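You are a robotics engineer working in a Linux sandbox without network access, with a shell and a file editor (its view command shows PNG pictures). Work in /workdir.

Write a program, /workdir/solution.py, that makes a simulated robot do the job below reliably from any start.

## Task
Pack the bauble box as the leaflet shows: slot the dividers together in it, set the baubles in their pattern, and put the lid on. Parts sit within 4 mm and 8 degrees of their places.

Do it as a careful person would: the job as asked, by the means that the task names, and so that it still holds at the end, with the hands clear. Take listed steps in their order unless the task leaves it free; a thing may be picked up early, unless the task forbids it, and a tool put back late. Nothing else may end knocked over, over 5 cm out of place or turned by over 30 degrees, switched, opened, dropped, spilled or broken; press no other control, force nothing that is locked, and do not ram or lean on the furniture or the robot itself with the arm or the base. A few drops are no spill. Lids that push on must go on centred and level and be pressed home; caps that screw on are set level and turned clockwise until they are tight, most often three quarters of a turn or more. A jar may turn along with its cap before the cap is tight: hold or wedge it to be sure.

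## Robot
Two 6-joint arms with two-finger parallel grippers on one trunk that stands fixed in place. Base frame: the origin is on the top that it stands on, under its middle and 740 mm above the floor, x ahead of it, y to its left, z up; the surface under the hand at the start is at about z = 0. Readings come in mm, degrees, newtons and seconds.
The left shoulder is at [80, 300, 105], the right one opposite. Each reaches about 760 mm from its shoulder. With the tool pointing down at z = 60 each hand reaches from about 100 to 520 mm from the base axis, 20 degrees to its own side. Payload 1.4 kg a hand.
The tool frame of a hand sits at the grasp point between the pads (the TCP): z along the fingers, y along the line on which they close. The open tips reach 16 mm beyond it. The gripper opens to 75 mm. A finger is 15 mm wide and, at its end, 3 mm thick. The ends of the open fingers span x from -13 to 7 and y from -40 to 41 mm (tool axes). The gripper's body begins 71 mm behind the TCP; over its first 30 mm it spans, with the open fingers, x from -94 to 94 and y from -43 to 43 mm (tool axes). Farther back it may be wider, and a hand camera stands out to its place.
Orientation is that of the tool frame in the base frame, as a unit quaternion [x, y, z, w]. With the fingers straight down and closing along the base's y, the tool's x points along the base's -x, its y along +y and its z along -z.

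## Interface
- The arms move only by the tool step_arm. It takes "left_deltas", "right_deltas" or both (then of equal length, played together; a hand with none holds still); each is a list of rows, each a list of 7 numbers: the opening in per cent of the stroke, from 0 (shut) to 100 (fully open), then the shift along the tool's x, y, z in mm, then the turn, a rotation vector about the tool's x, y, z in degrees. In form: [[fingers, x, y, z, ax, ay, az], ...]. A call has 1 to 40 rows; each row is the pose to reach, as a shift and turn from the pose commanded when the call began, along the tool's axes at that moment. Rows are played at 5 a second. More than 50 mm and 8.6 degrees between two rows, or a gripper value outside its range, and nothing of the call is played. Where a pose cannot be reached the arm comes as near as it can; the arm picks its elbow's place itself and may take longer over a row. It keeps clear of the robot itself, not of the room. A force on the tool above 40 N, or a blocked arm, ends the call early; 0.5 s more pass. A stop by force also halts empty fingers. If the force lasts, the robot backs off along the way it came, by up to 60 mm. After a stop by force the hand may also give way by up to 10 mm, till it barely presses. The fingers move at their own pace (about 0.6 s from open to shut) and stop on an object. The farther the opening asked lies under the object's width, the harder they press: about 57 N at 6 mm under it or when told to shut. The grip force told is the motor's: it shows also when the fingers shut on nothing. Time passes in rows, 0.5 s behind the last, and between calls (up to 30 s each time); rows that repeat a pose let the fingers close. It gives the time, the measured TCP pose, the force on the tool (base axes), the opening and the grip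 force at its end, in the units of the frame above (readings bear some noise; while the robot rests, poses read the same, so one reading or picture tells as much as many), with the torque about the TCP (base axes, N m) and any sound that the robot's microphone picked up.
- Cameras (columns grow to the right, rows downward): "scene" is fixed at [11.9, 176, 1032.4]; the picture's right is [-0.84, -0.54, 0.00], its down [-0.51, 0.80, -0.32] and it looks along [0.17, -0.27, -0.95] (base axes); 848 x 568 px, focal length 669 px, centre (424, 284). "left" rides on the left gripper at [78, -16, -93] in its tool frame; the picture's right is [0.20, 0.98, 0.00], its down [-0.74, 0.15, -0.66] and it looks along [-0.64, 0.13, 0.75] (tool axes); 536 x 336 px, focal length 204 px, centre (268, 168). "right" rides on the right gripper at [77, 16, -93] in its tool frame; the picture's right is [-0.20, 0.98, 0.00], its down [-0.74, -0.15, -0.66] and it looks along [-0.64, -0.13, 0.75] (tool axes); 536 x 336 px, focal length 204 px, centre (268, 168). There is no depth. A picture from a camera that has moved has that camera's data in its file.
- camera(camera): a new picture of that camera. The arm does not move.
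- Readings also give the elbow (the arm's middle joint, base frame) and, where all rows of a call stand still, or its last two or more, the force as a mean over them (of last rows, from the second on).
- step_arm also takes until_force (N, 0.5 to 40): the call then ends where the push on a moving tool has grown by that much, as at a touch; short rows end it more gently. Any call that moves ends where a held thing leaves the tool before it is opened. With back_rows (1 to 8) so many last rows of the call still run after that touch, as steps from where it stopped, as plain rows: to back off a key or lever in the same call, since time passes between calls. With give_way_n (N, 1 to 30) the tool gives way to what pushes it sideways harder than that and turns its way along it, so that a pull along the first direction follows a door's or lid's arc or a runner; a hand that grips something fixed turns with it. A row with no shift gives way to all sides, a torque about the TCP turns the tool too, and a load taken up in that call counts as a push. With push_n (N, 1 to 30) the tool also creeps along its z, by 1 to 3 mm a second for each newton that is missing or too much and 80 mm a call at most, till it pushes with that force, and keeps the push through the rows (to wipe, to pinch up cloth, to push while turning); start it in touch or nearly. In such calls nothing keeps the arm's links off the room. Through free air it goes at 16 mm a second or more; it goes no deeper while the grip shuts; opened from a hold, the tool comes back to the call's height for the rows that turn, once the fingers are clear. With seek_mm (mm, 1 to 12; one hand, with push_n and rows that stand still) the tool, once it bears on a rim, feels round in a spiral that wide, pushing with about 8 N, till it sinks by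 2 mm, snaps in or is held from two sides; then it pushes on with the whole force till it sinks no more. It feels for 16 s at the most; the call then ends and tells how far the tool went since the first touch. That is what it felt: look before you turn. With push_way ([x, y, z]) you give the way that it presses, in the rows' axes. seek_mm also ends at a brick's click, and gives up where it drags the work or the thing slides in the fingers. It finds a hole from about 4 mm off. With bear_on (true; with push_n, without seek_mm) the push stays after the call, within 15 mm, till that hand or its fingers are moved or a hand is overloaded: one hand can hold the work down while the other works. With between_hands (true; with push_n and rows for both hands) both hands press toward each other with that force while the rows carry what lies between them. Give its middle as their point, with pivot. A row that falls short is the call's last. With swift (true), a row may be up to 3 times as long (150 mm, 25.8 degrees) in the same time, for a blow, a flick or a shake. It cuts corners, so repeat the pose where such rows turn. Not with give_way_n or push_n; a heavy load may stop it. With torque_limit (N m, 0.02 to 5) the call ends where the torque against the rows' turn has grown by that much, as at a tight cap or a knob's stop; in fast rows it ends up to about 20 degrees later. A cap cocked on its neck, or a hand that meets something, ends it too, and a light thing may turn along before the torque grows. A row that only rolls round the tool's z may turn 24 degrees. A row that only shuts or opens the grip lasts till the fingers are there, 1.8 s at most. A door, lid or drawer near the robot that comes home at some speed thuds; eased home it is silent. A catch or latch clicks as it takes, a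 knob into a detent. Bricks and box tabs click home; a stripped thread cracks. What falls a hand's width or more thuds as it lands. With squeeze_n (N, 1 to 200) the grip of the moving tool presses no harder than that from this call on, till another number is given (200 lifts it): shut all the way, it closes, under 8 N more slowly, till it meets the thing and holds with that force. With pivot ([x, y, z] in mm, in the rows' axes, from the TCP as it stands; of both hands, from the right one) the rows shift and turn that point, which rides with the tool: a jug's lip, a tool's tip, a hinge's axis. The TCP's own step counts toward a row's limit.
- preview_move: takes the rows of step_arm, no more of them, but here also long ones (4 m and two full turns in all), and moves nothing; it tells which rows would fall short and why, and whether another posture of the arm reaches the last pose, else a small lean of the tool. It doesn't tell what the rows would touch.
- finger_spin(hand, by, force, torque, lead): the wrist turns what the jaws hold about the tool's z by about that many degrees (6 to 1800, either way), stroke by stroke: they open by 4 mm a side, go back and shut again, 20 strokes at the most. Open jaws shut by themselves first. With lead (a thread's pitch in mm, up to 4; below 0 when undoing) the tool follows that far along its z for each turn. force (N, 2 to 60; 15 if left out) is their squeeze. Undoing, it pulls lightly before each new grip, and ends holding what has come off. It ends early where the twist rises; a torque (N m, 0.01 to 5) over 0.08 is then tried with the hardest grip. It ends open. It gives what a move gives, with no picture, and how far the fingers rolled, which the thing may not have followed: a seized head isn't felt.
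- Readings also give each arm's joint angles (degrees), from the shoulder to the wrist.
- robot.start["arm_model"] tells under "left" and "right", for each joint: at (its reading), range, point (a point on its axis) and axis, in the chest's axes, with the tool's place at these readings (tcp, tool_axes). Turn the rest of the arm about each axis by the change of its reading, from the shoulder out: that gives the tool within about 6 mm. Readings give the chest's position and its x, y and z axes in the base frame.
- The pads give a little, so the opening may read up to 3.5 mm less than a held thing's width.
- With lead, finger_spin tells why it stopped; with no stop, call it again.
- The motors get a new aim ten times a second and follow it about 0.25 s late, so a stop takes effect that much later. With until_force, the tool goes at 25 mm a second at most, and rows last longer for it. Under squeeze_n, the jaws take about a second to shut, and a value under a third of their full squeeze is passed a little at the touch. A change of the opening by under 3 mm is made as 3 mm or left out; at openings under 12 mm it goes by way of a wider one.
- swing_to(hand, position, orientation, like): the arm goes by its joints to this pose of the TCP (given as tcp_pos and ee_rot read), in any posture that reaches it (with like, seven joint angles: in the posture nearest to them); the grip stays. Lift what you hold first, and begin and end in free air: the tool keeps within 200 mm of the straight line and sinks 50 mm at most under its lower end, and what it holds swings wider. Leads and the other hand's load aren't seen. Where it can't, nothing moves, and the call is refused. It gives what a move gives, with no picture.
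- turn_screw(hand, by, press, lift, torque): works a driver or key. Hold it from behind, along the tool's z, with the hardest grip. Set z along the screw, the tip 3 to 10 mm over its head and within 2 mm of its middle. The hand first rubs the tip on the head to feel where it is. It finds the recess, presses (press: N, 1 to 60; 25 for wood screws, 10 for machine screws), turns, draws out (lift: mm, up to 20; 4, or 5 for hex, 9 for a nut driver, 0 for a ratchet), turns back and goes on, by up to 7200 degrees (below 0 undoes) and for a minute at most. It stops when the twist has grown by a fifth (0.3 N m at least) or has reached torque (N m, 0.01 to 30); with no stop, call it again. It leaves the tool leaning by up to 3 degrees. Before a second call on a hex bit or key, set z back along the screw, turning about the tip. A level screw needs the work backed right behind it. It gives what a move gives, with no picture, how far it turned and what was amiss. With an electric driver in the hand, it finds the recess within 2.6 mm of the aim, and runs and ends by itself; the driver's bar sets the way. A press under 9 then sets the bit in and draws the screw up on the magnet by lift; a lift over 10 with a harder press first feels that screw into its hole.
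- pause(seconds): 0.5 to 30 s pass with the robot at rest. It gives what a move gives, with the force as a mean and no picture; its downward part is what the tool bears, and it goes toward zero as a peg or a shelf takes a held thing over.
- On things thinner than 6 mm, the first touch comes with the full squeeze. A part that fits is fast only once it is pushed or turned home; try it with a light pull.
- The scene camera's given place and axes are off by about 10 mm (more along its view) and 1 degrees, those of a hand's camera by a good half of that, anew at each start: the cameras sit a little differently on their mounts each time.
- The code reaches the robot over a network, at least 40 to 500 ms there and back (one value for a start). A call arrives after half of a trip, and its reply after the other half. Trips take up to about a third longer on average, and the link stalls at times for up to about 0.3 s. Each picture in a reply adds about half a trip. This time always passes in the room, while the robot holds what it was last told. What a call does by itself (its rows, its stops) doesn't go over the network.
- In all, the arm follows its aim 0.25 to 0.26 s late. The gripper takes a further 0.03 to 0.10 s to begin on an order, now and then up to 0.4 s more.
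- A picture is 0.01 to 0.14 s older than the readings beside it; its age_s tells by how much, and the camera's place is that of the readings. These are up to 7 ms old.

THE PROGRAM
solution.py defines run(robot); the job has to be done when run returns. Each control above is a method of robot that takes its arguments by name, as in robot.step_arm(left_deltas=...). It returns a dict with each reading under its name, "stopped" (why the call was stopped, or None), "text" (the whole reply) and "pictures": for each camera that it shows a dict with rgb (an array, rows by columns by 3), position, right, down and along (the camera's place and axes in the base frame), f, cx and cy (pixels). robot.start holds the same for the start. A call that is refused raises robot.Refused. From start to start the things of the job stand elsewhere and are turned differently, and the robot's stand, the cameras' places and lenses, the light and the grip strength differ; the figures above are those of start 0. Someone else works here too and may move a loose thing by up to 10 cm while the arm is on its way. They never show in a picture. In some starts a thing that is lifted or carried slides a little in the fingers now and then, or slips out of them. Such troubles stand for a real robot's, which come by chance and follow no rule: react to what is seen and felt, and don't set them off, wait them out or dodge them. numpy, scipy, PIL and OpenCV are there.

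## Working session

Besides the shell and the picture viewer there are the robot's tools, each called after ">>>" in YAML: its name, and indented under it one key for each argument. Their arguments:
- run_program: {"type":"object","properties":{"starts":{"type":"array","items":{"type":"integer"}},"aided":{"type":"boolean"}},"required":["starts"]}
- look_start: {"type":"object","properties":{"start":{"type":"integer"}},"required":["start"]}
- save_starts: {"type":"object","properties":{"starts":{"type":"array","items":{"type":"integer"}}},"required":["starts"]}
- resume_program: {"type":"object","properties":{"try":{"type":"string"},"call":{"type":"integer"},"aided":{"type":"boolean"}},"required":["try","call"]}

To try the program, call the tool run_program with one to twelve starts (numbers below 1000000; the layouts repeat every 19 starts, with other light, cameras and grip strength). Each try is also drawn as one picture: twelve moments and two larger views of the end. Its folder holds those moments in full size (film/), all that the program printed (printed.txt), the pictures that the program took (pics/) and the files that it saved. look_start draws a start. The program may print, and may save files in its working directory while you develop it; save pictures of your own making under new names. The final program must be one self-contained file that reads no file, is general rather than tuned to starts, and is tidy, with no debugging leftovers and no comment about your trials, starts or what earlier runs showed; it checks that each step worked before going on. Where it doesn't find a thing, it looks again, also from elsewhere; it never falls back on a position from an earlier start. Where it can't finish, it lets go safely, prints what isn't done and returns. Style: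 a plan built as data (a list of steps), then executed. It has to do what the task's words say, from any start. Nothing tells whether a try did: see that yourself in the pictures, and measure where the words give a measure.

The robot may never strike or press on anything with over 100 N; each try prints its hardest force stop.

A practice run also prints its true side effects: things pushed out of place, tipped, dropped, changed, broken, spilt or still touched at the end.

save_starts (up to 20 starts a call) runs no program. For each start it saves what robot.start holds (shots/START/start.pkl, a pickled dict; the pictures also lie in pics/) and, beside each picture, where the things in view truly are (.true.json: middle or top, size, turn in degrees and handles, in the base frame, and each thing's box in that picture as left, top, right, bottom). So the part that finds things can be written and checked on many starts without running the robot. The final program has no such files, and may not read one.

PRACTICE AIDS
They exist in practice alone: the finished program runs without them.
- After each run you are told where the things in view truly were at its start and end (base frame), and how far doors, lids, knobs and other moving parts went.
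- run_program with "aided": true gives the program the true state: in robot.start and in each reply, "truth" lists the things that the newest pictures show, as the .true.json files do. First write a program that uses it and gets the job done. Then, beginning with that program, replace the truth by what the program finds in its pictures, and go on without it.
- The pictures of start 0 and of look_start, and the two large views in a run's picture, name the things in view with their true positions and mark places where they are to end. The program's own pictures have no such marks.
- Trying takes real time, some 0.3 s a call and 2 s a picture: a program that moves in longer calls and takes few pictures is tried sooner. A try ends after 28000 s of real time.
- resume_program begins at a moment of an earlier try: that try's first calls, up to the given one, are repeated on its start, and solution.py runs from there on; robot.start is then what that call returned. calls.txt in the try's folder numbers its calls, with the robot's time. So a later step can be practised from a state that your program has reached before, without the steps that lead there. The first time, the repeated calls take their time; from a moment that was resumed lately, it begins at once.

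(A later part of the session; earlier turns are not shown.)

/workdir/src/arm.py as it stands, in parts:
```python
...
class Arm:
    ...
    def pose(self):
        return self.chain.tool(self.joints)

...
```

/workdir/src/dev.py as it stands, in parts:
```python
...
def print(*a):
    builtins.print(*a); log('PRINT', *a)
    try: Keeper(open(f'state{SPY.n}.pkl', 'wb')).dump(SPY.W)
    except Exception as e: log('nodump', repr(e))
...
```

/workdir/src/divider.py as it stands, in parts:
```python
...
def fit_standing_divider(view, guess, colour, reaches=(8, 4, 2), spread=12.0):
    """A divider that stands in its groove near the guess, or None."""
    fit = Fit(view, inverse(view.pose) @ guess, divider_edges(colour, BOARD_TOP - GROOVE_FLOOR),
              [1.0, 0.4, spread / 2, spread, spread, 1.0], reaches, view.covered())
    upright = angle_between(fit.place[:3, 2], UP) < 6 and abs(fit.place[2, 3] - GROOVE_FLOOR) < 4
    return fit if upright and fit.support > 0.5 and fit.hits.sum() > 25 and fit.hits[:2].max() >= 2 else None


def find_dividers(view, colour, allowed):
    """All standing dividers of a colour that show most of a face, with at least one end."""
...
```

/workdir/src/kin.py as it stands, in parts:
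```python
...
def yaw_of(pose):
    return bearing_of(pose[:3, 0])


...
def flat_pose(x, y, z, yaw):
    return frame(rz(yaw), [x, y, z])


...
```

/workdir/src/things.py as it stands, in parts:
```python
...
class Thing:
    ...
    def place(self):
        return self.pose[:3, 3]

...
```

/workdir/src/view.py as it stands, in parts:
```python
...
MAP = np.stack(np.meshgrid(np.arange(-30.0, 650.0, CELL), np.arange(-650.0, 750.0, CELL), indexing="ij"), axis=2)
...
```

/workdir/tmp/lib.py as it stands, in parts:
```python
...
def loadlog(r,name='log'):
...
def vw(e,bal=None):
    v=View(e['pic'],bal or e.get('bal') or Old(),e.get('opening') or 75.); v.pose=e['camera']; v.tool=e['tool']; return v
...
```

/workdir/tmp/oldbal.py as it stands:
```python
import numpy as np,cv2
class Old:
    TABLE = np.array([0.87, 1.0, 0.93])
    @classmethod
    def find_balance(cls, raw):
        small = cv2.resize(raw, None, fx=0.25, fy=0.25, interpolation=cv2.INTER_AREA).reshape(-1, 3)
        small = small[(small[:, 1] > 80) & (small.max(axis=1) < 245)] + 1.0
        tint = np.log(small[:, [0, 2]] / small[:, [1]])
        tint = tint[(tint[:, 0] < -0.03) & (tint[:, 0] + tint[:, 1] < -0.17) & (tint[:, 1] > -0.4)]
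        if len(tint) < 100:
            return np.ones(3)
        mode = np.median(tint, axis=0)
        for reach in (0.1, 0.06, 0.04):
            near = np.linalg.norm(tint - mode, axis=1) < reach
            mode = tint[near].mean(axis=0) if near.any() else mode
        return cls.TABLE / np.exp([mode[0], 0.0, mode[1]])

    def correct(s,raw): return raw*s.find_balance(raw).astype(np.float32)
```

```bash
cd /workdir; cat src/dev.py; cat tmp/lib.py tmp/sheet.py tmp/t66.py; cat src/fit.py
```

```text
import pickle, time, builtins, traceback
np.set_printoptions(precision=1, suppress=True, linewidth=200)
_log = None; LAST = {}
def log(*a):
    builtins.print(f'{SPY.t:6.1f} #{SPY.n} p{SPY.pics}', *a, file=_log); _log.flush()
class Keeper(pickle.Pickler):
    def persistent_id(s, o):
        if o is SPY or o is SPY._r: return 'robot'
        if isinstance(o, type) and globals().get(o.__name__) is o: return 'G:' + o.__name__
        if isinstance(o, Step): return f'S:{PLAN.index(o)}'
        if callable(o) and not isinstance(o, type) and getattr(o, '__name__', '') == 'misses_of': return 'none'
def print(*a):
    builtins.print(*a); log('PRINT', *a)
    try: Keeper(open(f'state{SPY.n}.pkl', 'wb')).dump(SPY.W)
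    except Exception as e: log('nodump', repr(e))
class Spy:
    """development only: logs every call"""
    def __init__(s, robot):
        s._r, s.start, s.Refused = robot, robot.start, robot.Refused
        s.truth, s.t, s.last = robot.start.get('truth'), robot.start['t'], robot.start
        s.f = open('log.pkl', 'wb'); s.calls = open('moves.pkl', 'wb'); s.n = 0; s.tags = []; s.W = None; s.pics = 0
    def __getattr__(s, name):
        def call(**kw):
            r = getattr(s._r, name)(**kw); s.n += 1; tag = '/'.join(s.tags[-2:])
            s.t = r.get('t', s.t)
            if name == 'camera':
                s.truth = r.get('truth'); c = kw['camera']; a = s.W.arms.get(c)
                pickle.dump(dict(tag=tag, cam=c, call=s.n, pic=r['pictures'][c], truth=s.truth, read=a and a.read, slack=a and a.slack, tool=a and a.pose,
                    camera=a and a.pose @ a.mount, given=a and a.given_mount, opening=a and a.opening, box=s.W.box,
                    held=a and a.held and (a.held.thing.name, a.held.in_hand)), s.f); s.f.flush(); s.pics += 1
            elif name != 'preview_move':
                s.last = r
                pickle.dump((s.n, name, tag, kw, {k: v for k, v in r.items() if k not in ('pictures', 'truth')}), s.calls); s.calls.flush()
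                extra = [l for l in r['text'].split('\n') if l and not l.startswith(('left_', 'right_', 'chest', 't:', 'stops so far', 'head pan')) and 'joints allow' not in l]
                if extra or r.get('stopped'): log('   !', r.get('stopped'), *extra)
            return r
        return call
def true_of(thing, pose):
    T = [t for t in SPY.truth or [] if thing.NAME in t['name'] and 'box' not in t['name'] and (thing.NAME == 'lid' or thing.colour in t['name'])]
    if not T: return ''
    c = apply(pose, [0, 0, {'divider': 20, 'bauble': 3, 'lid': 21}[thing.NAME]])
    t = min(T, key=lambda t: np.linalg.norm(t['centre'] - c))
    yaw = '' if thing.NAME == 'bauble' else f" dyaw {wrap(yaw_of(pose) - t['yaw'], 90):.1f}"
    return f"| est-true {c - t['centre']} tilt {angle_between(pose[:3, 2], UP):.0f}/{t['tilt']}{yaw}"
def in_box(thing, place):
    B = [t for t in SPY.truth or [] if t['name'] == 'bauble box']
    if not B: return ''
    yaw = yaw_of(SPY.W.box); box = flat_pose(*B[0]['centre'][:2], 0, yaw + wrap(B[0]['yaw'] - yaw, 90))
    return 'SLOT' + true_of(thing, box @ place)
def spy_on(owner, name, after=None, tag=True):
    f = owner[name] if isinstance(owner, dict) else getattr(owner, name)
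    def g(*a, **k):
        if tag: SPY.tags.append(name)
        r = 'EXC'
        try:
            r = f(*a, **k); return r
        finally:
            if tag: SPY.tags.pop()
            if after:
                try: after(r, *a, **k)
                except Exception as e: log('devlog', name, repr(e))
    if isinstance(owner, dict): owner[name] = g
    else: setattr(owner, name, g)
def _box(r, W, view, **k):
    B = [t for t in SPY.truth or [] if t['name'] == 'bauble box']
    if r is None: log('    box not seen')
    elif not B or np.linalg.norm(r[:2, 3] - B[0]['centre'][:2]) > 2 or abs(r[2, 3]) > 1.5: log('    box', r[:3, 3], f'yaw {yaw_of(r):.1f} tilt {angle_between(r[:3, 2], UP):.1f} lanes {W.lanes:.1f}', *[(t['centre'], t['yaw']) for t in B])
def _held(r, g):
    p = g.arm.pose @ g.in_hand; t = g.thing; x = ''
    if t.NAME == 'divider': x = f"fit {None if LAST.get('seen') is None else offset_from(g.in_hand, LAST['seen'])}"
    log('    held', f'open {g.arm.opening}', g.in_hand[:3, 3], true_of(t, p), x)
def _line(r, arm, *poses, **k):
    if SPY.tags[-1:] and SPY.tags[-1] in ('slide_home', 'wiggle', 'come_down') and np.abs(arm.pose[:3, 3] - poses[-1][:3, 3]).max() > 3.5: log('      line', SPY.tags[-1], f'z {poses[-1][2, 3]:.0f} miss', arm.pose[:3, 3] - poses[-1][:3, 3], offset_from(poses[-1], arm.pose)[:3], 'F', SPY.last[arm.side + '_force'])
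_run = run
def run(robot):
    global SPY, _log
    _log = open('dev.txt', 'w'); SPY = Spy(robot); G = globals()
    init = World.__init__
    def init2(W, *a): SPY.W = W; init(W, *a)
    World.__init__ = init2
    spy_on(G, 'fit_held_divider', lambda r, *a: LAST.update(seen=r), False); spy_on(Sphere, '__init__', lambda r, s, *a, **k: LAST.update(sphere=s), False)
    spy_on(G, 'best_axis', lambda r, e: LAST.update(axis=f'{angle_between(r, UP):.0f} ev {e.max():.1f}'), False)
    spy_on(World, 'calibrate'); spy_on(World, 'search')
    spy_on(World, 'survey', lambda r, W: [log('known', t.name, t.place, true_of(t, t.pose)) for t in W.loose] + [log('leaflet', W.leaflet_foot, 'left edge', W.left_edge)])
    spy_on(World, 'see_box', _box, False)
    spy_on(World, 'inspect', lambda r, W, t: log('  inspect', t.name, r, t.place, true_of(t, t.pose)))
    spy_on(G, 'pick', lambda r, W, g: log('  pick', r, g.arm.side, g.thing.name, f'cost {g.cost:.0f} rel {angle_between(g.in_hand[:3, 2], -UP):.0f} open {g.arm.opening}', g.arm.joints))
    spy_on(Grasp, 'look', _held, False)
    spy_on(G, 'bring_over', lambda r, W, g, p: log('  over', r is not None, g.arm.joints)); spy_on(G, 'put_down', lambda r, *a: log('  put_down', r))
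    spy_on(G, 'roll_back', lambda r, *a: log('  roll_back', r)); spy_on(G, 'relay', lambda r, *a: log('  relay', r)); spy_on(G, 'come_down', lambda r, arm, pose, *a: log('     down', arm.pose[:3, 3] - pose[:3, 3]))
    spy_on(G, 'empty_dimple', lambda r, v, d: log('    dimple', d, r))
    spy_on(G, 'slide_home', lambda r, *a: log('  slide_home', r)); spy_on(G, 'wiggle'); spy_on(Arm, 'line', _line, False)
    spy_on(Arm, 'press', lambda r, arm, *a: log('      press', r[:3, 3], 'after', arm.pose[:3, 3]))
    for K in (Divider, Bauble, Lid):
        spy_on(K, 'refit', lambda r, t, W, v: log('    refit', r, t.place, true_of(t, t.pose), f'raw {angle_between(best_axis(t.evidence), UP):.0f} ev {t.evidence.max():.2f} ' + ' '.join(f'{getattr(LAST["sphere"], k):.2f}' for k in ('sight', 'support', 'filled')) if t.NAME == 'bauble' else ''), False)
        spy_on(K, 'sits', lambda r, t, W, p: log('  sits', r, LAST.get('axis') if t.NAME == 'bauble' else t.place, in_box(t, p)))
    def stop(r, W, s):
        if SPY.pics > 220: raise SystemError('too long')
    _note = World.note
    def note(W, v): stop(0, 0, 0); _note(W, v)
    World.note = note
    spy_on(G, 'do', lambda r, W, s: log('STEP', s.name, r)); spy_on(World, 'box_stays', lambda r, W, v: log('    stays', r)); spy_on(G, 'recover', lambda r, *a, **k: log('  recover', r))
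    if robot.start['t'] > 50:
        def resumed(W):
            W.calibrate(); T = {}
            for arm in W.arms.values():
                W.go(arm, np.array([10.0, 0, 95, 70, 90, 0])); arm.look(); T.update({(t['name'], tuple(t['centre'])): t for t in SPY.truth})
            SPY.camera(camera='scene'); T.update({(t['name'], tuple(t['centre'])): t for t in SPY.truth})
            B = [t for t in T.values() if t['name'] == 'bauble box'][0]; W.box = flat_pose(*B['centre'][:2], 0, B['yaw']); W.lanes = 1.0
            for step in PLAN:
                c = apply(W.box @ step.place, [0, 0, {'divider': 20, 'bauble': 3, 'lid': 21}[step.kind.NAME]])
                if any(step.kind.NAME in t['name'] and 'box' not in t['name'] and np.linalg.norm(c - t['centre']) < 6 for t in T.values()):
                    W.packed[step] = step.kind(step.colour, W.box @ step.place, 1.0); W.done.add(step)
            for t in json.load(open(f"/workdir/shots/{int(os.getcwd().split('start')[-1].split('_')[0]) % 19}/pics/000_scene.true.json"))['things']:
                if 'divider' in t['name']: W.loose.append(Divider(t['name'].split()[0], flat_pose(*t['centre'][:2], 6, t['yaw'])))
            W.place_board('red'); W.place_board('green'); W.loose = []
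            log('resumed with', len(W.packed), W.boards.keys()); W.search(W.all_known, 8)
        import json, os
        World.survey = resumed
    if robot.start['t'] > 50:
        SPY.start = dict(robot.start); SPY.start['pictures'] = {}
        for c in ('left', 'right'):
            r = robot.camera(camera=c); SPY.start['pictures'][c] = r['pictures'][c]
            for k, v in r.items():
                if k != 'pictures': SPY.start.setdefault(k, v)
        log('start keys', list(SPY.start))
    try: _run(SPY)
    except Exception: print(traceback.format_exc())
    builtins.print('end t', SPY.t, 'pics', SPY.pics)
import pickle,json,glob,os,sys
for _f in open('/workdir/src/ORDER').read().split():
    if os.path.exists(f'/workdir/src/{_f}'): exec(compile(open(f'/workdir/src/{_f}').read(),_f,'exec'))
from sheet import sheet
np.set_printoptions(precision=2,suppress=True,linewidth=200)
def start(i): return pickle.load(open(f'/workdir/shots/{i}/start.pkl','rb'))
def truth(i,c='scene'): return json.load(open(f'/workdir/shots/{i}/pics/000_{c}.true.json'))['things']
def loadlog(r,name='log'):
    f=open(glob.glob(f'/workdir/runs/{r:03d}_*/{name}.pkl')[0],'rb'); out=[]
    try:
        while True: out.append(pickle.load(f))
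    except (EOFError,pickle.UnpicklingError): pass
    out=out[0] if isinstance(out[0],list) else out
    if name=='log':
        B={c:Balance() for c in ('left','right','scene')}
        for e in out: e['bal']=B[e['cam']]
    return out
from oldbal import Old
def vw(e,bal=None):
    v=View(e['pic'],bal or e.get('bal') or Old(),e.get('opening') or 75.); v.pose=e['camera']; v.tool=e['tool']; return v
def bgr(v,s=1): return cv2.resize(np.clip(v.rgb[...,::-1],0,255).astype(np.uint8),None,fx=s,fy=s,interpolation=cv2.INTER_CUBIC)
def dots(im,px,s=1,col=(0,255,255),r=1):
    for p in np.reshape(px,(-1,2)):
        if abs(p).max()<3000: cv2.circle(im,(int(round(((p[0]+.5)*s-.5)*16)),int(round(((p[1]+.5)*s-.5)*16))),r*16,col,-1,cv2.LINE_AA,4)
def label(im,t): cv2.putText(im,str(t),(4,im.shape[0]-6),0,.55,(0,255,255),2); return im
import pickle,sys,cv2,numpy as np
def sheet(ims,path,cols=3):
    h=max(i.shape[0] for i in ims);w=max(i.shape[1] for i in ims)
    rows=-(-len(ims)//cols)
    out=np.zeros((rows*h,cols*w,3),np.uint8)
    for k,i in enumerate(ims): out[k//cols*h:k//cols*h+i.shape[0],k%cols*w:k%cols*w+i.shape[1]]=i
    cv2.imwrite(path,out)
if __name__=='__main__':
    from lib import loadlog
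    log=loadlog(int(sys.argv[1]))
    sel=eval(sys.argv[2]) if len(sys.argv)>2 else range(len(log))
    sc=float(sys.argv[3]) if len(sys.argv)>3 else 1
    ims=[]
    for k in sel:
        e=log[k]; im=cv2.resize(e['pic']['rgb'][...,::-1],(int(536*sc),int(336*sc)),interpolation=cv2.INTER_CUBIC if e['cam']!='scene' else cv2.INTER_AREA)
        cv2.putText(im,f"{k} {e['tag']}",(4,im.shape[0]-6),0,.6,(0,255,255),2); ims.append(im)
    sheet(ims,'/workdir/tmp/s.png',int(sys.argv[4]) if len(sys.argv)>4 else 3)
from lib import *
run,a,b=map(int,sys.argv[1:4])
M=loadlog(run,'moves')
for n,name,tag,kw,r in M:
    if a<=n<=b:
        side=kw.get('hand') or ('left' if 'left_deltas' in kw else 'right')
        rows=kw.get(side+'_deltas',[[0]*7])
        print(n,f"{r['t']:.1f}",tag[-18:].ljust(18),side[0],len(rows),np.array(rows[-1]).round(1),'tcp',np.array(r[side+'_tcp_pos']),'F',np.array(r[side+'_force']),r[side+'_opening'], np.delete(r[side+'_joint angles'],2) if len(sys.argv)>4 else '')


# Fitting edge models to pictures.


class Edge:
    """A straight edge of a model; its colour lies on the side opposite to 'out'."""

    def __init__(self, a, b, out, colour, brighter, weight=1.0, spacing=3.0):
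        self.a, self.b, self.out = np.array(a, float), np.array(b, float), np.array(out, float)
        self.colour, self.brighter, self.weight, self.spacing = colour, brighter, weight, spacing


def shadowed(points, eye, blocks):
    """Which points are hidden from the eye by blocks given as (low corner, high corner)."""
    if not len(blocks):
        return np.zeros(len(points), bool)
    blocks = np.asarray(blocks, float)
    way = (points - eye)[:, None, :]
    way = np.where(np.abs(way) < 1e-6, 1e-6, way)
    first, second = (blocks[:, 0] + 0.15 - eye) / way, (blocks[:, 1] - 0.15 - eye) / way
    enter, leave = np.minimum(first, second).max(axis=2), np.maximum(first, second).min(axis=2)
    return ((enter < leave) & (enter < 1.0) & (leave > 0.0)).any(axis=1)


def edge_samples(view, pose, edge, blocks=(), covered=None):
    """Model points along an edge that are in sight, with their pixels and outward normals."""
    ends = apply(pose, [edge.a, edge.b])
    if ends[:, 2].max() < 25.0:
        return None
    length = np.linalg.norm(np.diff(view.pixels(np.c_[ends[:, :2], np.maximum(ends[:, 2], 25.0)]), axis=0))
    count = int(np.clip(length / edge.spacing, 2, 60))
    points = edge.a + np.outer((np.arange(count) + 0.5) / count, edge.b - edge.a)
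    seen = apply(pose, points)
    pixels = view.pixels(seen)
    keep = (seen[:, 2] > 25.0) & view.inside(pixels) & ~shadowed(points, inverse(pose)[:3, 3], blocks)
    if covered is not None:
        keep &= sample(covered, pixels) < 0.3
    if keep.sum() < 2 or length < 3.0:
        return None
    points, pixels = points[keep], pixels[keep]
    along = unit(pixels[-1] - pixels[0])
    normal = np.array([-along[1], along[0]])
    outward = view.pixels(apply(pose, points[len(points) // 2] + 0.1 * edge.out)) - pixels[len(points) // 2]
    return points, pixels, normal * (1.0 if normal @ outward > 0 else -1.0)


def edge_response(view, edge, pixels, normal, reach):
    """Strength of the wanted edge at each offset along the normal."""
    offsets = np.arange(-reach - 1.5, reach + 1.51, 0.5)
    spots = pixels[:, None, :] + offsets[None, :, None] * normal
    along = np.array([normal[1], -normal[0]])
    image = view.rosy if edge.colour == "pink" else view.grey
    grey = sum(sample(image, spots + k * along) for k in (-1.0, 0.0, 1.0)) / 3.0
    step = (grey[:, 1:-5] + grey[:, 2:-4] - grey[:, 4:-2] - grey[:, 5:-1]) / (2.0 * view.level)
    step = step * edge.brighter if edge.brighter else np.abs(step)
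    shade = sample(view.shade(edge.colour), spots)
    gate = np.maximum(shade[:, :-6], shade[:, 1:-5])
    gate = cv2.dilate(gate, np.ones((1, 3), np.uint8))
    gate = gate * view.inside(spots[:, 3:-3], 1.0)
    return offsets[3:-3], step, gate


def match_edges(view, pose, edges, reach, blocks=(), covered=None, whole=False):
    """Finds the edges in the picture: rows of model point, normal, target offset, weight and edge number."""
    rows, looked = [], np.zeros(len(edges))
    for number, edge in enumerate(edges):
        found = edge_samples(view, pose, edge, blocks, covered)
        if found is None:
            continue
        points, pixels, normal = found
        looked[number] = len(points)
        offsets, step, gate = edge_response(view, edge, pixels, normal, reach)
        score = np.maximum(step, 0.0) * gate
        index = np.arange(len(points))
        if whole and len(points) >= 6:
            ends = np.arange(0, len(offsets), 2)
            share = np.linalg.norm(pixels - pixels[0], axis=1) / np.linalg.norm(pixels[-1] - pixels[0])
            path = np.rint(ends[:, None, None] * (1 - share) + ends[None, :, None] * share).astype(int)
            total = np.minimum(cv2.dilate(score, np.ones((1, 3), np.uint8)), 0.2)[index, path].sum(axis=2)
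            total *= 1.0 - 0.15 * (offsets[ends, None] ** 2 + offsets[None, ends] ** 2) / reach ** 2
            line = path[np.unravel_index(np.argmax(total), total.shape)]
            score = score * (np.abs(np.arange(len(offsets)) - line[:, None]) <= 3)
        best = np.argmax(np.sqrt(score) * (1.0 - 0.5 * (offsets / reach) ** 2), axis=1)
        best = np.clip(best, 1, len(offsets) - 2)
        for _ in range(2):
            best = np.clip(best + np.argmax(step[index[:, None], best[:, None] + [-1, 0, 1]], axis=1) - 1,
                           1, len(offsets) - 2)
        before, peak, after = (step[index, best + k] for k in (-1, 0, 1))
        good = (score[index, best] > 0.03) & (peak >= before) & (peak >= after)
        shift = offsets[best] + 0.25 * (after - before) / np.maximum(2 * peak - before - after, 1e-6)
        weight = edge.weight * np.minimum(score[index, best] / 0.1, 1.0)
        rows.append(np.c_[points, np.tile(normal, (len(points), 1)), pixels @ normal + shift, weight,
                          np.full(len(points), number)][good])
    return (np.vstack(rows) if rows else np.zeros((0, 8))), looked


def misses(view, pose, rows):
    return np.sum(view.pixels(apply(pose, rows[:, :3])) * rows[:, 3:5], axis=1) - rows[:, 5]


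def solve_pose(view, pose, rows, prior, spread, scale):
    """Robust least squares for the model's pose in the camera; also gives its covariance."""
    stiff = np.diag(1.0 / np.asarray(spread, float) ** 2)
    total = stiff
    for tolerance in (4 * scale, 2 * scale, scale, scale, scale):
        miss = misses(view, pose, rows)
        seen = apply(pose, rows[:, :3])
        slope = np.c_[rows[:, 3:5], -np.sum(rows[:, 3:5] * seen[:, :2], axis=1) / seen[:, 2]]
        slope = (slope * view.f / seen[:, 2:]) @ pose[:3, :3]
        jacobian = np.c_[np.radians(np.cross(rows[:, :3], slope)), slope]
        weight = 2.0 * rows[:, 6] / (1.0 + (miss / tolerance) ** 2) ** 2
        total = jacobian.T @ (jacobian * weight[:, None]) + stiff
        pose = pose @ twist(-np.linalg.solve(total, jacobian.T @ (weight * miss) + stiff @ offset_from(prior, pose)))
    return pose, np.linalg.inv(total)


class Fit:
    """A model's pose in a camera, and how well the picture bears it out."""

    def __init__(self, view, pose, edges, spread, reaches, covered=None, blocks=(), prior=None):
        prior = pose if prior is None else prior
        for reach in reaches:
            wanted = edges(pose) if callable(edges) else edges
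            rows, looked = match_edges(view, pose, wanted, reach, blocks, covered, whole=reach > 3)
            pose, self.covariance = solve_pose(view, pose, rows, prior, spread, 0.5 + 0.12 * reach)
        self.pose, self.looked, good = pose, looked, np.abs(misses(view, pose, rows)) < 0.9
        self.hits = np.bincount(rows[good, 7].astype(int), minlength=len(looked))
        self.support = self.hits.sum() / max(looked.sum(), 1.0)
        self.place = view.pose @ pose
```

```bash
cd /workdir/tmp; python3 sheet.py 4309 "[10,11,12,13,14,15,16,17]" 1.2 3; sed -n 268,310p ../src/world.py; sed -n 60,140p ../runs/043_start109/dev.txt | grep -v wiggle | cut -c1-170 | head -60
```

```text
        if heights:
            sphere.centre = sphere.at_height(min(heights, key=lambda z: abs(z - sphere.free[2])))
        return bool(heights) or (sphere.doubt < 2.0 and sphere.sound(ON_TABLE, ALL_BELOW))

    def place_board(self, colour):
        """Two dividers in their grooves tell where their board and its dimples are; the leaflet stands behind."""
        for first, second in itertools.combinations(self.known(Divider, colour), 2):
            if np.abs(np.abs(apply(inverse(first.pose), second.place)) - [0, 48, 0]).max() < 8:
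                yaw = np.mean([wrap(yaw_of(divider.pose) + 90.0, 180.0) for divider in (first, second)])
                middle = flat_pose(*(first.place + second.place)[:2] / 2, 0.0, yaw)
                self.boards[colour] = middle @ frame(None, [-BOARD_TO_GROOVES, 0, 0])
                self.leaflet_foot = max(apply(board, [158.0, 0, 0])[0] for board in self.boards.values())
                if colour == "green":
                    self.dimples = list(apply(self.boards[colour], DIMPLES))

    def inspect(self, thing):
        """Looks closely at a loose part; one that can't be made out there is forgotten."""
        earlier, seen = [], False
        for _ in range(3):
            view = self.look_at(thing.place, thing.DISTANCES, thing.sights(), earlier)
            earlier.append(view.sight)
            self.note(view)
            if thing not in self.loose:
                return False
            seen = thing.refit(self, view) or seen
            if seen and thing.sure():
                break
        if not seen:
            self.lose(thing)
        return seen

    def search(self, enough, looks=12):
        """Looks over the table, each time where least is known of it, until enough is found."""
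        for _ in range(looks):
            if enough():
                break
            for board in self.boards.values():
                self.wood *= (np.abs((MAP - board[:2, 3]) @ board[:2, :2]) > np.add(BOARD_HALF, 25.0)).any(axis=2)
            ground = (MAP[..., 0] < self.leaflet_foot + 20) & (MAP[..., 1] < self.left_edge + 60)
            weight = cv2.GaussianBlur(np.float32((self.unseen + 3.0 * self.wood) * ground), (0, 0), 20.0)
            spot = np.r_[MAP[np.unravel_index(np.argmax(weight), weight.shape)], 20.0]
            earlier = [sight for old, sight in self.lookouts if np.linalg.norm(old - spot) < 130]
            self.unseen *= 1.0 - 0.5 * bump(spot, 70.0)
 203.8 #94 p22       line slide_home z 49 miss [-0.3 -0.3  6.3] [-0.   0.1  0.1] F [1.2, 0.6, 5.5]
 213.2 #99 p22       press [470.9 402.2  44.9] after [471.1 402.1  45.8]
 213.2 #99 p22   slide_home True
 218.0 #102 p22   put_down None
 218.0 #102 p22 STEP red divider in the first guides EXC
 218.0 #102 p22 PRINT red divider in the first guides: it doesn't go in
 221.8 #104 p22   recover None
 224.2 #106 p23     refit True [472.  412.9   6. ] | est-true [ -1.  -49.1   0. ] tilt 0/0 dyaw 0.2 
 224.2 #106 p23   inspect the red divider True [472.  412.9   6. ] | est-true [ -1.  -49.1   0. ] tilt 0/0 dyaw 0.2
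 229.6 #108 p24     refit False [472.  412.9   6. ] | est-true [ -1.  -49.1   0. ] tilt 0/0 dyaw 0.2 
 236.3 #113 p24      down [ 0.4 -0.3  0.4]
 237.7 #115 p25     held open 1.5 [-8.7  0.  40.7] | est-true [ -1.5 -49.1   0. ] tilt 0/0 dyaw 0.2 fit None
 240.4 #116 p25   pick None left the red divider cost 4 rel 5 open 1.5 [-17.8  36.3  61.3  81.6  95.1  70.4]
 243.6 #118 p26     held open 1.5 [-8.7  0.  40.7] | est-true [-42.8 -24.    0.6] tilt 0/1 dyaw 0.4 fit None
 243.6 #118 p26   over True [ 27.5 -10.2 117.6  71.2  93.5  56.8]
 250.3 #124 p26       line slide_home z 86 miss [2.1 0.2 6. ] [ 0.1 -0.6 -0. ] F [1.3, -1.1, 7.7]
 259.4 #127 p26   slide_home False
 262.5 #130 p27     held open 1.5 [-8.7  0.  40.7] | est-true [-42.4 -24.5   0.7] tilt 0/0 dyaw 0.1 fit None
 262.5 #130 p27   over True [ 27.  -10.1 117.3  71.3  93.7  57. ]
 265.6 #132 p27       line slide_home z 87 miss [2.2 0.7 5.2] [-0.2 -0.5 -0.3] F [0.0, -0.4, 6.8]
 274.7 #135 p27   slide_home False
 277.8 #138 p28     held open 1.5 [-8.7  0.  40.7] | est-true [-42.3 -24.7  -0.1] tilt 0/0 dyaw 0.4 fit None
 277.8 #138 p28   over True [ 26.8  -9.4 117.1  71.   93.7  57.1]
 280.9 #140 p28       line slide_home z 87 miss [1.7 0.5 5.2] [-0.1 -0.5 -0. ] F [0.5, -1.5, 8.5]
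 290.1 #143 p28   slide_home False
 293.2 #146 p29     held open 1.5 [-8.7  0.  40.7] | est-true [-42.7 -24.7   0.1] tilt 0/0 dyaw -0.6 fit None
 293.2 #146 p29   over True [ 26.6  -9.7 117.   71.   93.8  56.9]
 296.5 #148 p29       line slide_home z 86 miss [0.5 0.4 5.8] [-0.1 -0.1 -0.1] F [0.3, -1.5, 7.8]
 305.8 #151 p29   slide_home False
 310.4 #154 p30     held open 1.5 [-8.7  0.  40.7] | est-true [ -0.4 -50.   -1.5] tilt 0/1 dyaw -0.6 fit None
 312.5 #155 p30       line slide_home z 62 miss [-1.   0.9 -4.9] [-0.5  0.1  0. ] F [6.5, 2.9, 2.1]
 321.8 #163 p30       press [472.  400.8  45.3] after [472.2 400.6  45.8]
 321.8 #163 p30   slide_home True
 326.6 #166 p30   put_down None
 326.6 #166 p30 STEP red divider in the first guides EXC
 326.6 #166 p30 PRINT red divider in the first guides: it doesn't go in
 330.4 #168 p30   recover None
 332.8 #170 p31     refit True [471.9 413.7   6. ] | est-true [ -2.1 -49.3   0. ] tilt 0/0 dyaw 0.1 
 332.8 #170 p31   inspect the red divider True [471.9 413.7   6. ] | est-true [ -2.1 -49.3   0. ] tilt 0/0 dyaw 0.1
 338.0 #172 p32     refit False [471.9 413.7   6. ] | est-true [ -2.1 -49.3   0. ] tilt 0/0 dyaw 0.1 
 344.0 #176 p32      down [-0.2 -0.6  0.6]
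 345.4 #178 p33     held open 1.5 [-9.4  0.  39.5] | est-true [ -1.8 -49.3   0. ] tilt 0/0 dyaw 0.1 fit None
 348.1 #179 p33   pick None left the red divider cost 4 rel 5 open 1.5 [-17.8  36.3  61.4  81.5  95.1  70.3]
 351.2 #181 p34     held open 1.5 [-9.4  0.  39.5] | est-true [-41.5 -24.5   0.3] tilt 0/0 dyaw 0.2 fit None
 351.2 #181 p34   over True [ 26.7  -8.9 116.4  70.9  93.7  56.8]
 354.4 #183 p34       line slide_home z 85 miss [3.9 1.2 4.4] [ 0.1 -1.2 -0.2] F [0.5, -0.6, 8.2]
 363.5 #186 p34   slide_home False
 366.7 #189 p35     held open 1.5 [-9.4  0.  39.5] | est-true [-41.8 -25.3   0.3] tilt 0/0 dyaw 0.3 fit None
 366.7 #189 p35   over True [ 26.2  -8.2 116.1  70.7  93.8  56.4]
 370.6 #192 p35       line slide_home z 85 miss [ 0.8 -0.5  5.8] [ 0.5 -0.5 -0. ] F [0.0, -0.9, 6.2]
 379.8 #195 p35   slide_home False
 382.9 #198 p36     held open 1.5 [-9.4  0.  39.5] | est-true [-41.6 -24.5   0.6] tilt 0/0 dyaw -0.5 fit None
 382.9 #198 p36   over True [ 26.1  -8.2 116.   70.6  93.8  56.5]
 387.9 #202 p36       line slide_home z 86 miss [2.6 0.8 4.1] [ 0.1 -1.   0. ] F [1.0, -0.7, 7.9]
 396.5 #205 p36   slide_home False
 399.7 #208 p37     held open 1.5 [-9.4  0.  39.5] | est-true [-41.9 -25.8   0.2] tilt 1/1 dyaw -0.1 fit None
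 399.7 #208 p37   over True [ 25.6  -8.  116.7  70.3  93.9  56.4]
 406.3 #214 p37       line slide_home z 85 miss [1.2 1.  5.4] [-0.  -0.6 -0. ] F [0.0, -0.3, 7.3]
```

View /workdir/tmp/s.png

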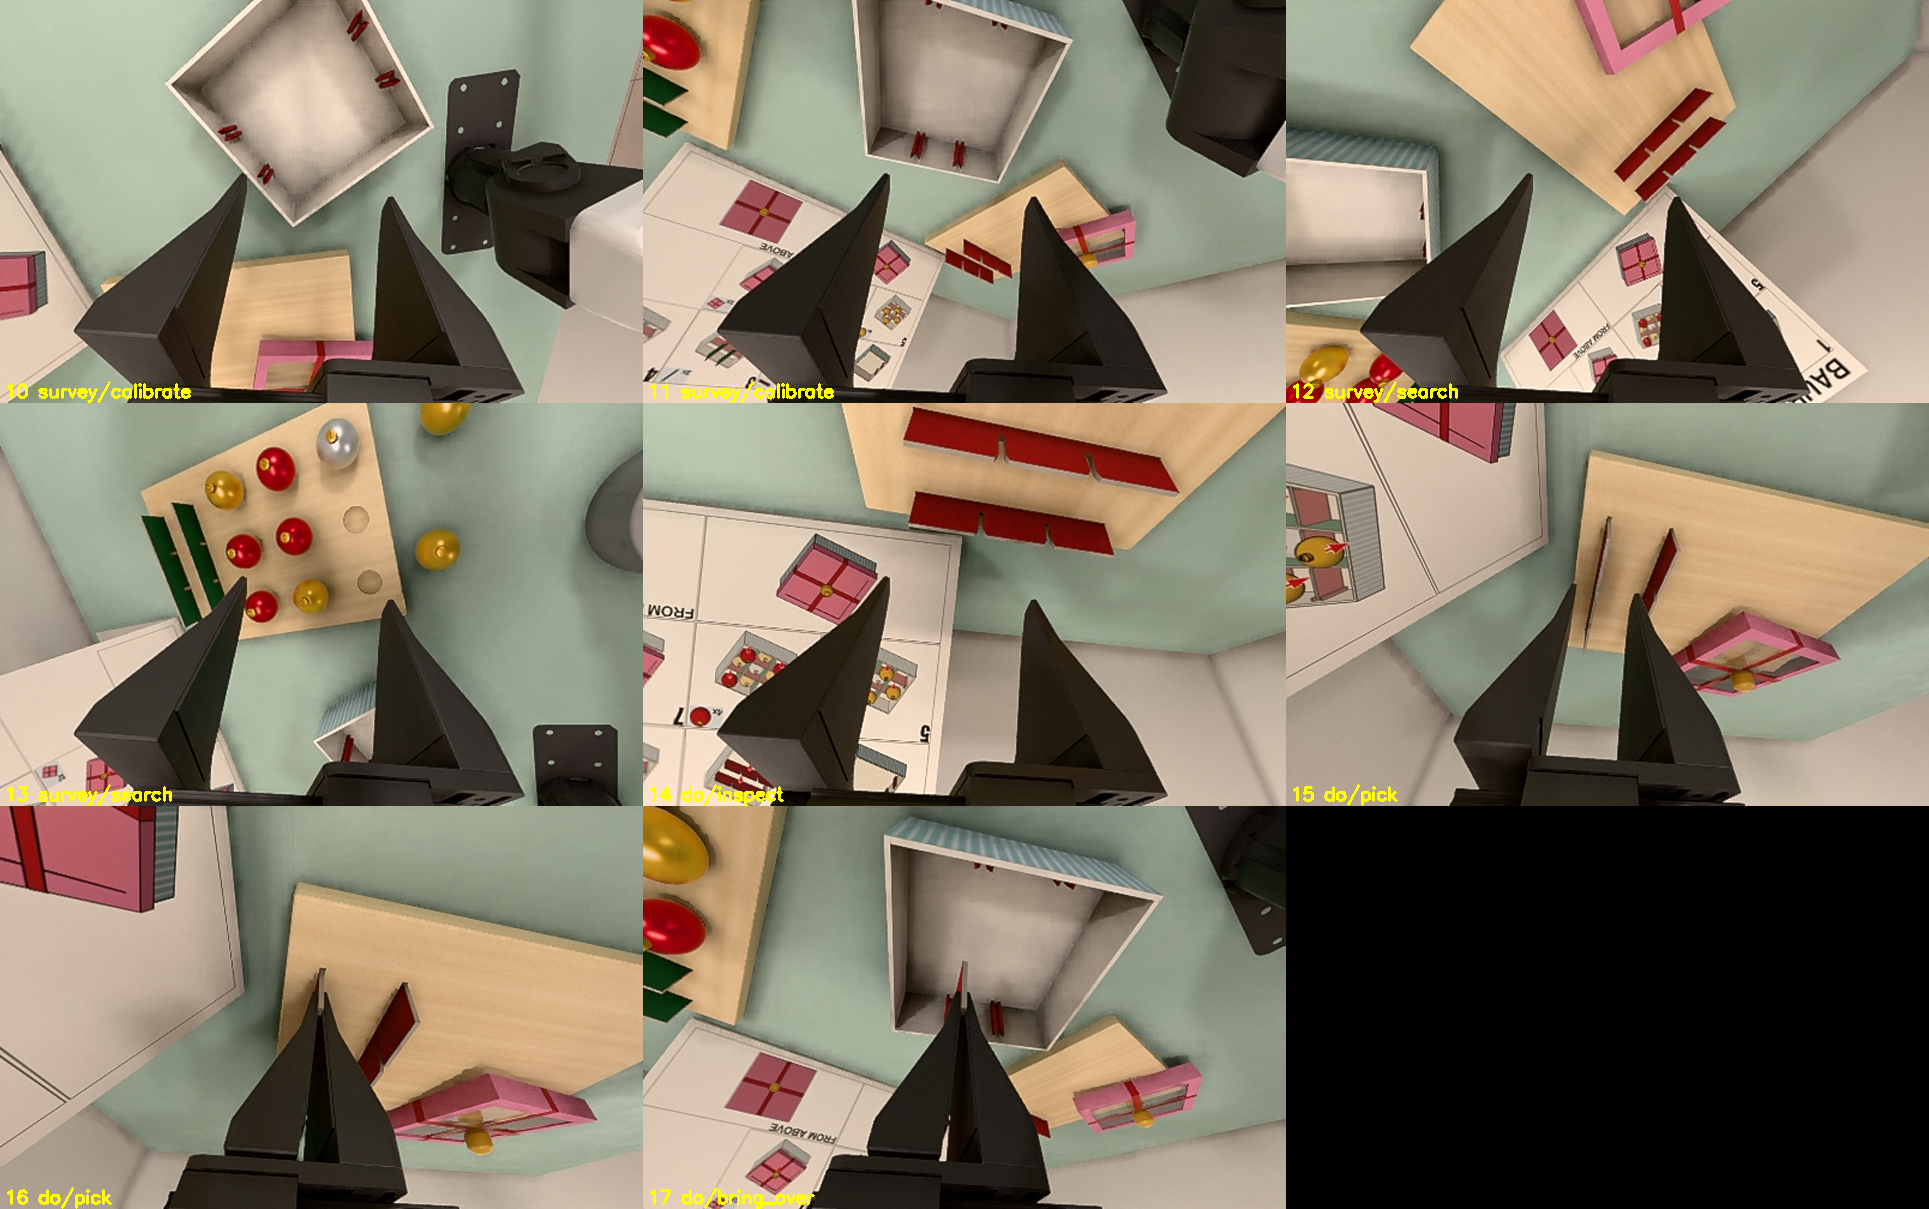

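```bash
cd /workdir; grep -c "slide_home False" runs/*/dev.txt | grep -v ":0"; echo; sed -n 20,75p runs/043_start100/dev.txt | cut -c1-190; cat src/box.py
```

```text
runs/021_start6/dev.txt:4
runs/027_start40/dev.txt:1
runs/027_start42/dev.txt:1
runs/043_start100/dev.txt:3
runs/043_start107/dev.txt:1
runs/043_start109/dev.txt:17
runs/2106_l/dev.txt:4
runs/2111_l/dev.txt:1
runs/2740_l/dev.txt:1
runs/2742_l/dev.txt:1
runs/4300_l/dev.txt:3
runs/4307_l/dev.txt:1
runs/4309_l/dev.txt:17
runs/920_start11/dev.txt:1

  78.1 #32 p12     refit False [416.7 293.5   6. ] | est-true [ 0.7 -0.5  0. ] tilt 0/0 dyaw -0.5 
  81.8 #34 p12      down [-0.2 -0.3 -0.5]
  82.7 #36 p13     held open 1.7 [-8.7  0.  39.5] | est-true [ 0.2 -0.5 -0. ] tilt 0/0 dyaw -0.5 fit [-0.3  1.2 -0.1 -0.9 -0.4  1. ]
  85.2 #37 p13   pick None left the red divider cost 3 rel 5 open 1.7 [  4.1  19.4  87.4  74.2  85.3 -87.5]
  87.5 #39 p14     held open 1.4 [-8.7  0.  39.5] | est-true [-0.2 -1.1  5.1] tilt 0/4 dyaw -0.4 fit [-0.6  0.3 -0.1 -0.2 -0.3  0.3]
  87.5 #39 p14   over True [ 40.9  32.3  67.7  77.8  85.5 -56.3]
  90.2 #41 p14       line slide_home z 86 miss [-0.1  0.3  6.4] [-0.4  0.3  0.3] F [2.7, -3.5, 5.6]
  92.9 #42 p14       line wiggle z 86 miss [-0.3  0.4  6.4] [-0.4  0.2  0.2] F [3.4, -2.4, 4.4]
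  95.5 #43 p14       line wiggle z 86 miss [-0.5  0.6  6.5] [-0.6  0.2  0.1] F [4.5, -3.0, 4.3]
  99.0 #44 p14       line wiggle z 86 miss [-0.7  0.1  6.5] [-0.6  0.2  0. ] F [3.4, -2.9, 5.2]
  99.0 #44 p14   slide_home False
 101.5 #47 p15     held open 1.4 [-8.7  0.  39.5] | est-true [-0.5 -0.9  4. ] tilt 0/4 dyaw -0.6 fit [-0.6  0.2 -0.1 -0.2 -0.3  0.3]
 101.5 #47 p15   over True [ 41.2  32.4  67.6  78.1  85.3 -56.2]
 109.8 #53 p15       line slide_home z 52 miss [-0.  -0.5 13.9] [-0.4 -0.3  0.1] F [2.9, -2.2, 9.6]
 112.9 #54 p15       line wiggle z 52 miss [-0.4 -0.7 12.5] [-0.5 -0.6 -0. ] F [3.1, -2.6, 7.6]
 115.8 #55 p15       line wiggle z 52 miss [ 0.6 -1.7 12.1] [-0.9 -0.9  0.2] F [2.9, -2.2, 5.5]
 119.6 #56 p15       line wiggle z 52 miss [ 1.3 -2.3 11.3] [-0.9 -0.6  0. ] F [4.0, -2.4, 3.6]
 119.6 #56 p15   slide_home False
 122.9 #59 p16     held open 1.4 [-8.7  0.  39.5] | est-true [ 0.6 -0.7  4.8] tilt 0/4 dyaw -0.2 fit [-0.7  0.4 -0.1 -0.4 -0.4  0.3]
 122.9 #59 p16     box not seen
 125.9 #61 p17     held open 1.4 [-8.7  0.  39.5] | est-true [-2.8 -0.8  3.6] tilt 24/28 dyaw -0.8 fit [-0.7  0.  -0.1 -0.1 -0.4  0.4]
 125.9 #61 p17     box not seen
 128.3 #63 p18     held open 1.4 [-8.7  0.  39.5] | est-true [-2.1 -0.4  4.3] tilt 31/34 dyaw -1.8 fit [-0.7  0.9 -0.2 -0.7 -0.4  0.3]
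 128.3 #63 p18     box not seen
 130.1 #65 p19     held open 1.4 [-8.7  0.  39.5] | est-true [-1.2 -0.2  4.8] tilt 24/27 dyaw -2.0 fit [-0.7  0.8 -0.1 -0.6 -0.4  0.3]
 130.1 #65 p19     box not seen
 132.1 #67 p20     held open 1.4 [-8.7  0.  39.5] | est-true [-0.4  0.   4.3] tilt 20/21 dyaw -2.0 fit [-0.7  0.3 -0.2 -0.3 -0.3  0.1]
 132.1 #67 p20     box not seen
 135.0 #69 p21     held open 1.4 [-8.7  0.  39.5] | est-true [ 0.2 -0.4  5.9] tilt 20/20 dyaw -1.5 fit [-0.7  0.7 -0.2 -0.5 -0.4  0.3]
 135.0 #69 p21     box not seen
 140.7 #71 p22     held open 1.4 [-8.7  0.  39.5] | est-true [1.6 4.1 4.4] tilt 31/33 dyaw 1.5 fit [-0.7  0.1 -0.1 -0.  -0.4  0.3]
 140.7 #71 p22     box not seen
 140.7 #71 p22   over True [19.8 -4.6 88.9 81.4 67.2 78.6]
 140.7 #71 p22 STEP red divider in the first guides EXC
 140.7 #71 p22 PRINT red divider in the first guides: the box isn't to be seen
 142.1 #72 p22   recover None
 147.2 #74 p23     held open 1.4 [-8.7  0.  39.5] | est-true [-0.4 -1.1  4.6] tilt 0/4 dyaw -0.3 fit [-0.7  0.2 -0.1 -0.2 -0.4  0.2]
 147.2 #74 p23     box [333.2  45.5   0.4] yaw 82.8 tilt 0.1 lanes 1.0 ([355.0, 49.0, 57.0], 83.0)
 149.2 #76 p24     held open 1.4 [-8.7  0.  39.5] | est-true [-0.4 -0.9  5.1] tilt 0/4 dyaw -0.1 fit [-0.7  0.1 -0.1 -0.1 -0.4  0.2]
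 149.2 #76 p24     box [312.6  42.5   0.3] yaw 83.0 tilt 0.1 lanes 1.0 ([335.0, 46.0, 58.0], 83.0)
 151.2 #78 p25     held open 1.4 [-8.7  0.  39.5] | est-true [-0.1 -0.8  4.7] tilt 0/4 dyaw 0.0 fit [-0.7 -0.  -0.1  0.1 -0.4  0.3]
 151.2 #78 p25     box [329.9  35.    3. ] yaw 83.1 tilt 0.1 lanes 1.0 ([314.0, 42.0, 59.0], 83.0)
 153.2 #80 p26     held open 1.4 [-8.7  0.  39.5] | est-true [-1.  -1.2  5. ] tilt 0/4 dyaw -0.2 fit [-0.7  0.1 -0.1  0.  -0.4  0.3]
 153.2 #80 p26     box [307.8  32.3   0.3] yaw 82.8 tilt 0.1 lanes 1.0 ([330.0, 35.0, 58.0], 83.0)
 155.2 #82 p27     held open 1.4 [-8.7  0.  39.5] | est-true [0.2 0.4 5. ] tilt 0/4 dyaw -0.1 fit [-0.6 -0.  -0.1  0.1 -0.4  0.3]
 155.2 #82 p27     box [288.4  30.2   0.3] yaw 83.1 tilt 0.1 lanes 1.0 ([309.0, 32.0, 56.0], 83.0)
 155.2 #82 p27   over True [ 47.1  27.3  76.2  74.3  86.  -49.9]
 155.2 #82 p27 STEP red divider in the first guides EXC
 155.2 #82 p27 PRINT red divider in the first guides: the box doesn't keep still under the hand
 157.7 #84 p27   recover None
 159.2 #86 p28     held open 1.4 [-8.7  0.  39.5] | est-true [-1.2 -0.9  5. ] tilt 0/3 dyaw 0.1 fit [-0.6  0.1 -0.1  0.1 -0.4  0.3]
 159.2 #86 p28     box [267.   25.1   0.4] yaw 82.9 tilt 0.1 lanes 1.0 ([290.0, 28.0, 58.0], 83.0)
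 161.3 #88 p29     held open 1.4 [-8.7  0.  39.5] | est-true [ 0.  -0.9  5.5] tilt 0/4 dyaw 0.1 fit [-0.7  0.3 -0.1 -0.  -0.4  0.3]
 161.3 #88 p29     box not seen
 164.4 #90 p30     held open 1.4 [-8.7  0.  39.5] | est-true [-2.3  0.4  4.2] tilt 24/28 dyaw -0.3 fit [-0.7  0.8 -0.1 -0.7 -0.4  0.4]
 164.4 #90 p30     box not seen


# Seeing the box.

BOX_HALF, BOX_INNER, BOX_HEIGHT, BOX_FLOOR = 72.0, 69.0, 54.0, 4.0
LANE, CELLS = 23.5, 47.0


def top_edges(middle, height, colour, weight):
    """Both edges of the pale tops of four walls that stand so far from the box's middle."""
    edges = []
    for turn in (0, 90, 180, 270):
        for out in (1, -1):
            x = middle + 1.5 * out
            a, b, way = np.array([[x, -66, height], [x, 66, height], [out, 0, 0]]) @ rz(turn).T
            edges.append(Edge(a, b, way, colour, 1, weight))
    return edges


def wall_blocks():
    blocks = []
    for side in (-1, 1):
        low, high = sorted((side * BOX_INNER, side * BOX_HALF))
        blocks += [[[low, -BOX_HALF, 0], [high, BOX_HALF, BOX_HEIGHT]],
                   [[-BOX_HALF, low, 0], [BOX_HALF, high, BOX_HEIGHT]]]
    return blocks


def find_squares(view, image, z, half, band, count=3):
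    """Likely poses of a level square whose border is bright in the image, best first."""
    laid, sight = view.from_above(image, z)
    laid, sight = (cv2.resize(part, None, fx=0.5, fy=0.5, interpolation=cv2.INTER_AREA) for part in (laid, sight))
    reach = int((half + band) * 0.72 / CELL) + 1
    spots = 2 * CELL * np.stack(np.meshgrid(*[np.arange(-reach, reach + 1)] * 2, indexing="ij"), axis=2)
    yaws, scores = np.arange(0.0, 90.0, 7.5), []
    for yaw in yaws:
        beyond = np.abs(spots @ rz(yaw)[:2, :2]).max(axis=2) - half
        means = []
        for ring in (np.abs(beyond + band / 2 + 1) < band / 2, np.abs(beyond - band / 2 - 3) < band / 2):
            ring = ring.astype(np.float32) / ring.sum()
            means.append([cv2.filter2D(part, -1, ring, borderType=cv2.BORDER_CONSTANT) for part in (laid, sight)])
        (inner, inner_sight), (outer, outer_sight) = means
        scores.append((inner / (inner_sight + 0.02) - outer / (outer_sight + 0.02))
                      * np.sqrt(np.maximum(np.minimum(inner_sight, outer_sight), 0.0)))
    scores, found = np.array(scores), []
    for _ in range(count):
        turn, row, column = np.unravel_index(np.argmax(scores), scores.shape)
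        if scores[turn, row, column] < 0.15:
            break
        found.append(flat_pose(*(MAP[0, 0] + CELL * (2 * np.array([row, column]) + 0.5)), z, yaws[turn]))
        scores[:, max(row - 5, 0):row + 6, max(column - 5, 0):column + 6] = 0.0
    return found


def fit_box(view, guess, rough, reaches, divided=False):
    """The box near a guess, or None. A rough view's own pose is not yet calibrated."""
    edges, blocks = top_edges(BOX_HALF - 1.5, BOX_HEIGHT, "plain" if divided else "pale", 1.0), ()
    if divided:
        edges, blocks = edges + top_edges(LANE, BOX_FLOOR + DIVIDER_HEIGHT, "plain", 0.5), wall_blocks()
    spread = [6, 6, 10, 30, 30, 20] if rough else [0.2, 0.2, 10, 30, 30, 0.6]
    fit = Fit(view, inverse(view.pose) @ guess, edges, spread, reaches, view.covered(), blocks)
    sides = fit.hits.reshape(-1, 4, 2).sum(axis=2) >= 10
    if fit.support < (0.65 if rough else 0.6 if divided else 0.45) or fit.hits.sum() < 70:
        return None
    if sides[0].sum() < (3 if rough else 1) or not sides[:, 0::2].any() or not sides[:, 1::2].any():
        return None
    level = angle_between(fit.place[:3, 2], UP) < (12 if rough else 2.5)
    return fit if level and abs(fit.place[2, 3]) < (45 if rough else 6) else None


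def find_box(view, rough=False):
    """Searches the whole picture for the box."""
    inside = np.minimum(view.shade("plain") + 0.6 * (view.shade("red") + view.shade("green") + view.shade("gold")), 1)
    fits = []
    for rise in (0, -22, 22) if rough else (0,):
        for square in find_squares(view, inside, BOX_HEIGHT + rise, BOX_HALF, 14.0):
            fits.append(fit_box(view, moved(square, -BOX_HEIGHT * UP), rough, (18, 8, 3, 2)))
            if fits[-1] is not None and fits[-1].support > 0.7:
                return fits[-1]
    return max((fit for fit in fits if fit is not None), key=lambda fit: fit.hits.sum(), default=None)


def lane_redness(view, place):
    """How red the guides look, if they run across the x of this pose of the box; and how many were in sight."""
    x, lane, side, z = grid((-66.5, 66.5), (-LANE, LANE), (-3.5, 3.5), np.arange(10.0, 40.0, 4.0))
    points = np.c_[x, lane + side, z]
    pixels = view.project(apply(place, points))
    eye = apply(inverse(place), view.pose[:3, 3])
    sight = view.clear(pixels) & ~shadowed(points, eye, wall_blocks())
    return sample(view.shade("red"), pixels)[sight].sum(), sight.sum()
```

```bash
cd /workdir/tmp; cat > t101.py <<'E'
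from lib import *
L=loadlog(4309)
for k in range(16):
    e=L[k]; v=vw(e)
    if k<12:
        pass
    allowed=np.linalg.norm(np.dstack([MAP,np.full(MAP.shape[:2],24.)])-v.pose[:3,3],axis=2)<480
    for f in find_dividers(v,'red',allowed):
        print(k,f.place[:3,3],round(yaw_of(f.place),1),'sup',round(f.support,2),f.hits,f.looked)
v=vw(L[14])
for y in (416.8,463):
    f=fit_standing_divider(v,flat_pose(472,y,6,90-1),'red',(5,3,2),5.0)
    print(f and (f.place[:3,3],f.support,f.hits,f.looked))
E
python3 t101.py; cat recal.py
```

```text
3 [423.22 462.64   6.04] 88.1 sup 0.91 [ 0  7  0  5  4 16] [ 0.  9.  0.  5.  5. 16.]
7 [467.55 420.84   5.93] 87.9 sup 0.87 [ 0  7  0  6  5 15] [ 0. 11.  0.  6.  5. 16.]
11 [427.72 465.39   5.91] 87.7 sup 1.0 [ 6  6  4  4  3 14] [ 6.  6.  4.  4.  3. 14.]
12 [474.9  461.86   4.82] 87.4 sup 1.0 [ 6  8  8  8  8 28] [ 6.  8.  8.  8.  8. 28.]
12 [426.8  463.96   4.86] 87.5 sup 1.0 [ 6  8  9  9 10 31] [ 6.  8.  9.  9. 10. 31.]
14 [474.57 461.85   4.12] 87.5 sup 1.0 [14 15 16 15 14 50] [14. 15. 16. 15. 14. 50.]
14 [426.31 463.94   4.04] 87.5 sup 1.0 [15 18 22 20 19 60] [15. 18. 22. 20. 19. 60.]
(array([471.35, 413.85,   5.97]), np.float64(0.5454545454545454), array([ 0,  6,  0, 16, 15, 35]), array([16., 14., 17., 16., 15., 54.]))
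(array([474.57, 461.85,   4.11]), np.float64(1.0), array([14, 15, 16, 15, 14, 50]), array([14., 15., 16., 15., 14., 50.]))
"""recalibrates the logged views of a run offline"""
from lib import *
class R: pass
def views(run,st):
    L=loadlog(run); r=R(); r.start=start(st); cal=Calibration(); arms={s:Arm(r,s) for s in ('left','right')}
    f=f'/workdir/tmp/poses{run}.pkl'
    if not os.path.exists(f):
        for a in arms.values():
            a.given_mount=[e for e in L if e['cam']==a.side][0]['given']; cal.enrol(a); cal.see_tips(a,View(r.start['pictures'][a.side]))
        for e in L:
            a=arms[e['cam']]; a.read,a.slack,a.opening=e['read'],e['slack'],e['opening']; v=View(e['pic']); v.pose=a.pose@a.mount
            F=find_box(v,True) if e['tag'][:1] in ('v','') else None
            if F is not None and F.support>.8 and len(cal.values)<45: cal.see_box(a,F)
        P=[]
        for e in L:
            a=arms[e['cam']]; a.read,a.slack=e['read'],e['slack']; P.append((a.pose,a.pose@a.mount))
        pickle.dump(P,open(f,'wb'))
    for e,(t,c) in zip(L,pickle.load(open(f,'rb'))): e['tool'],e['camera']=t,c
    return L
```

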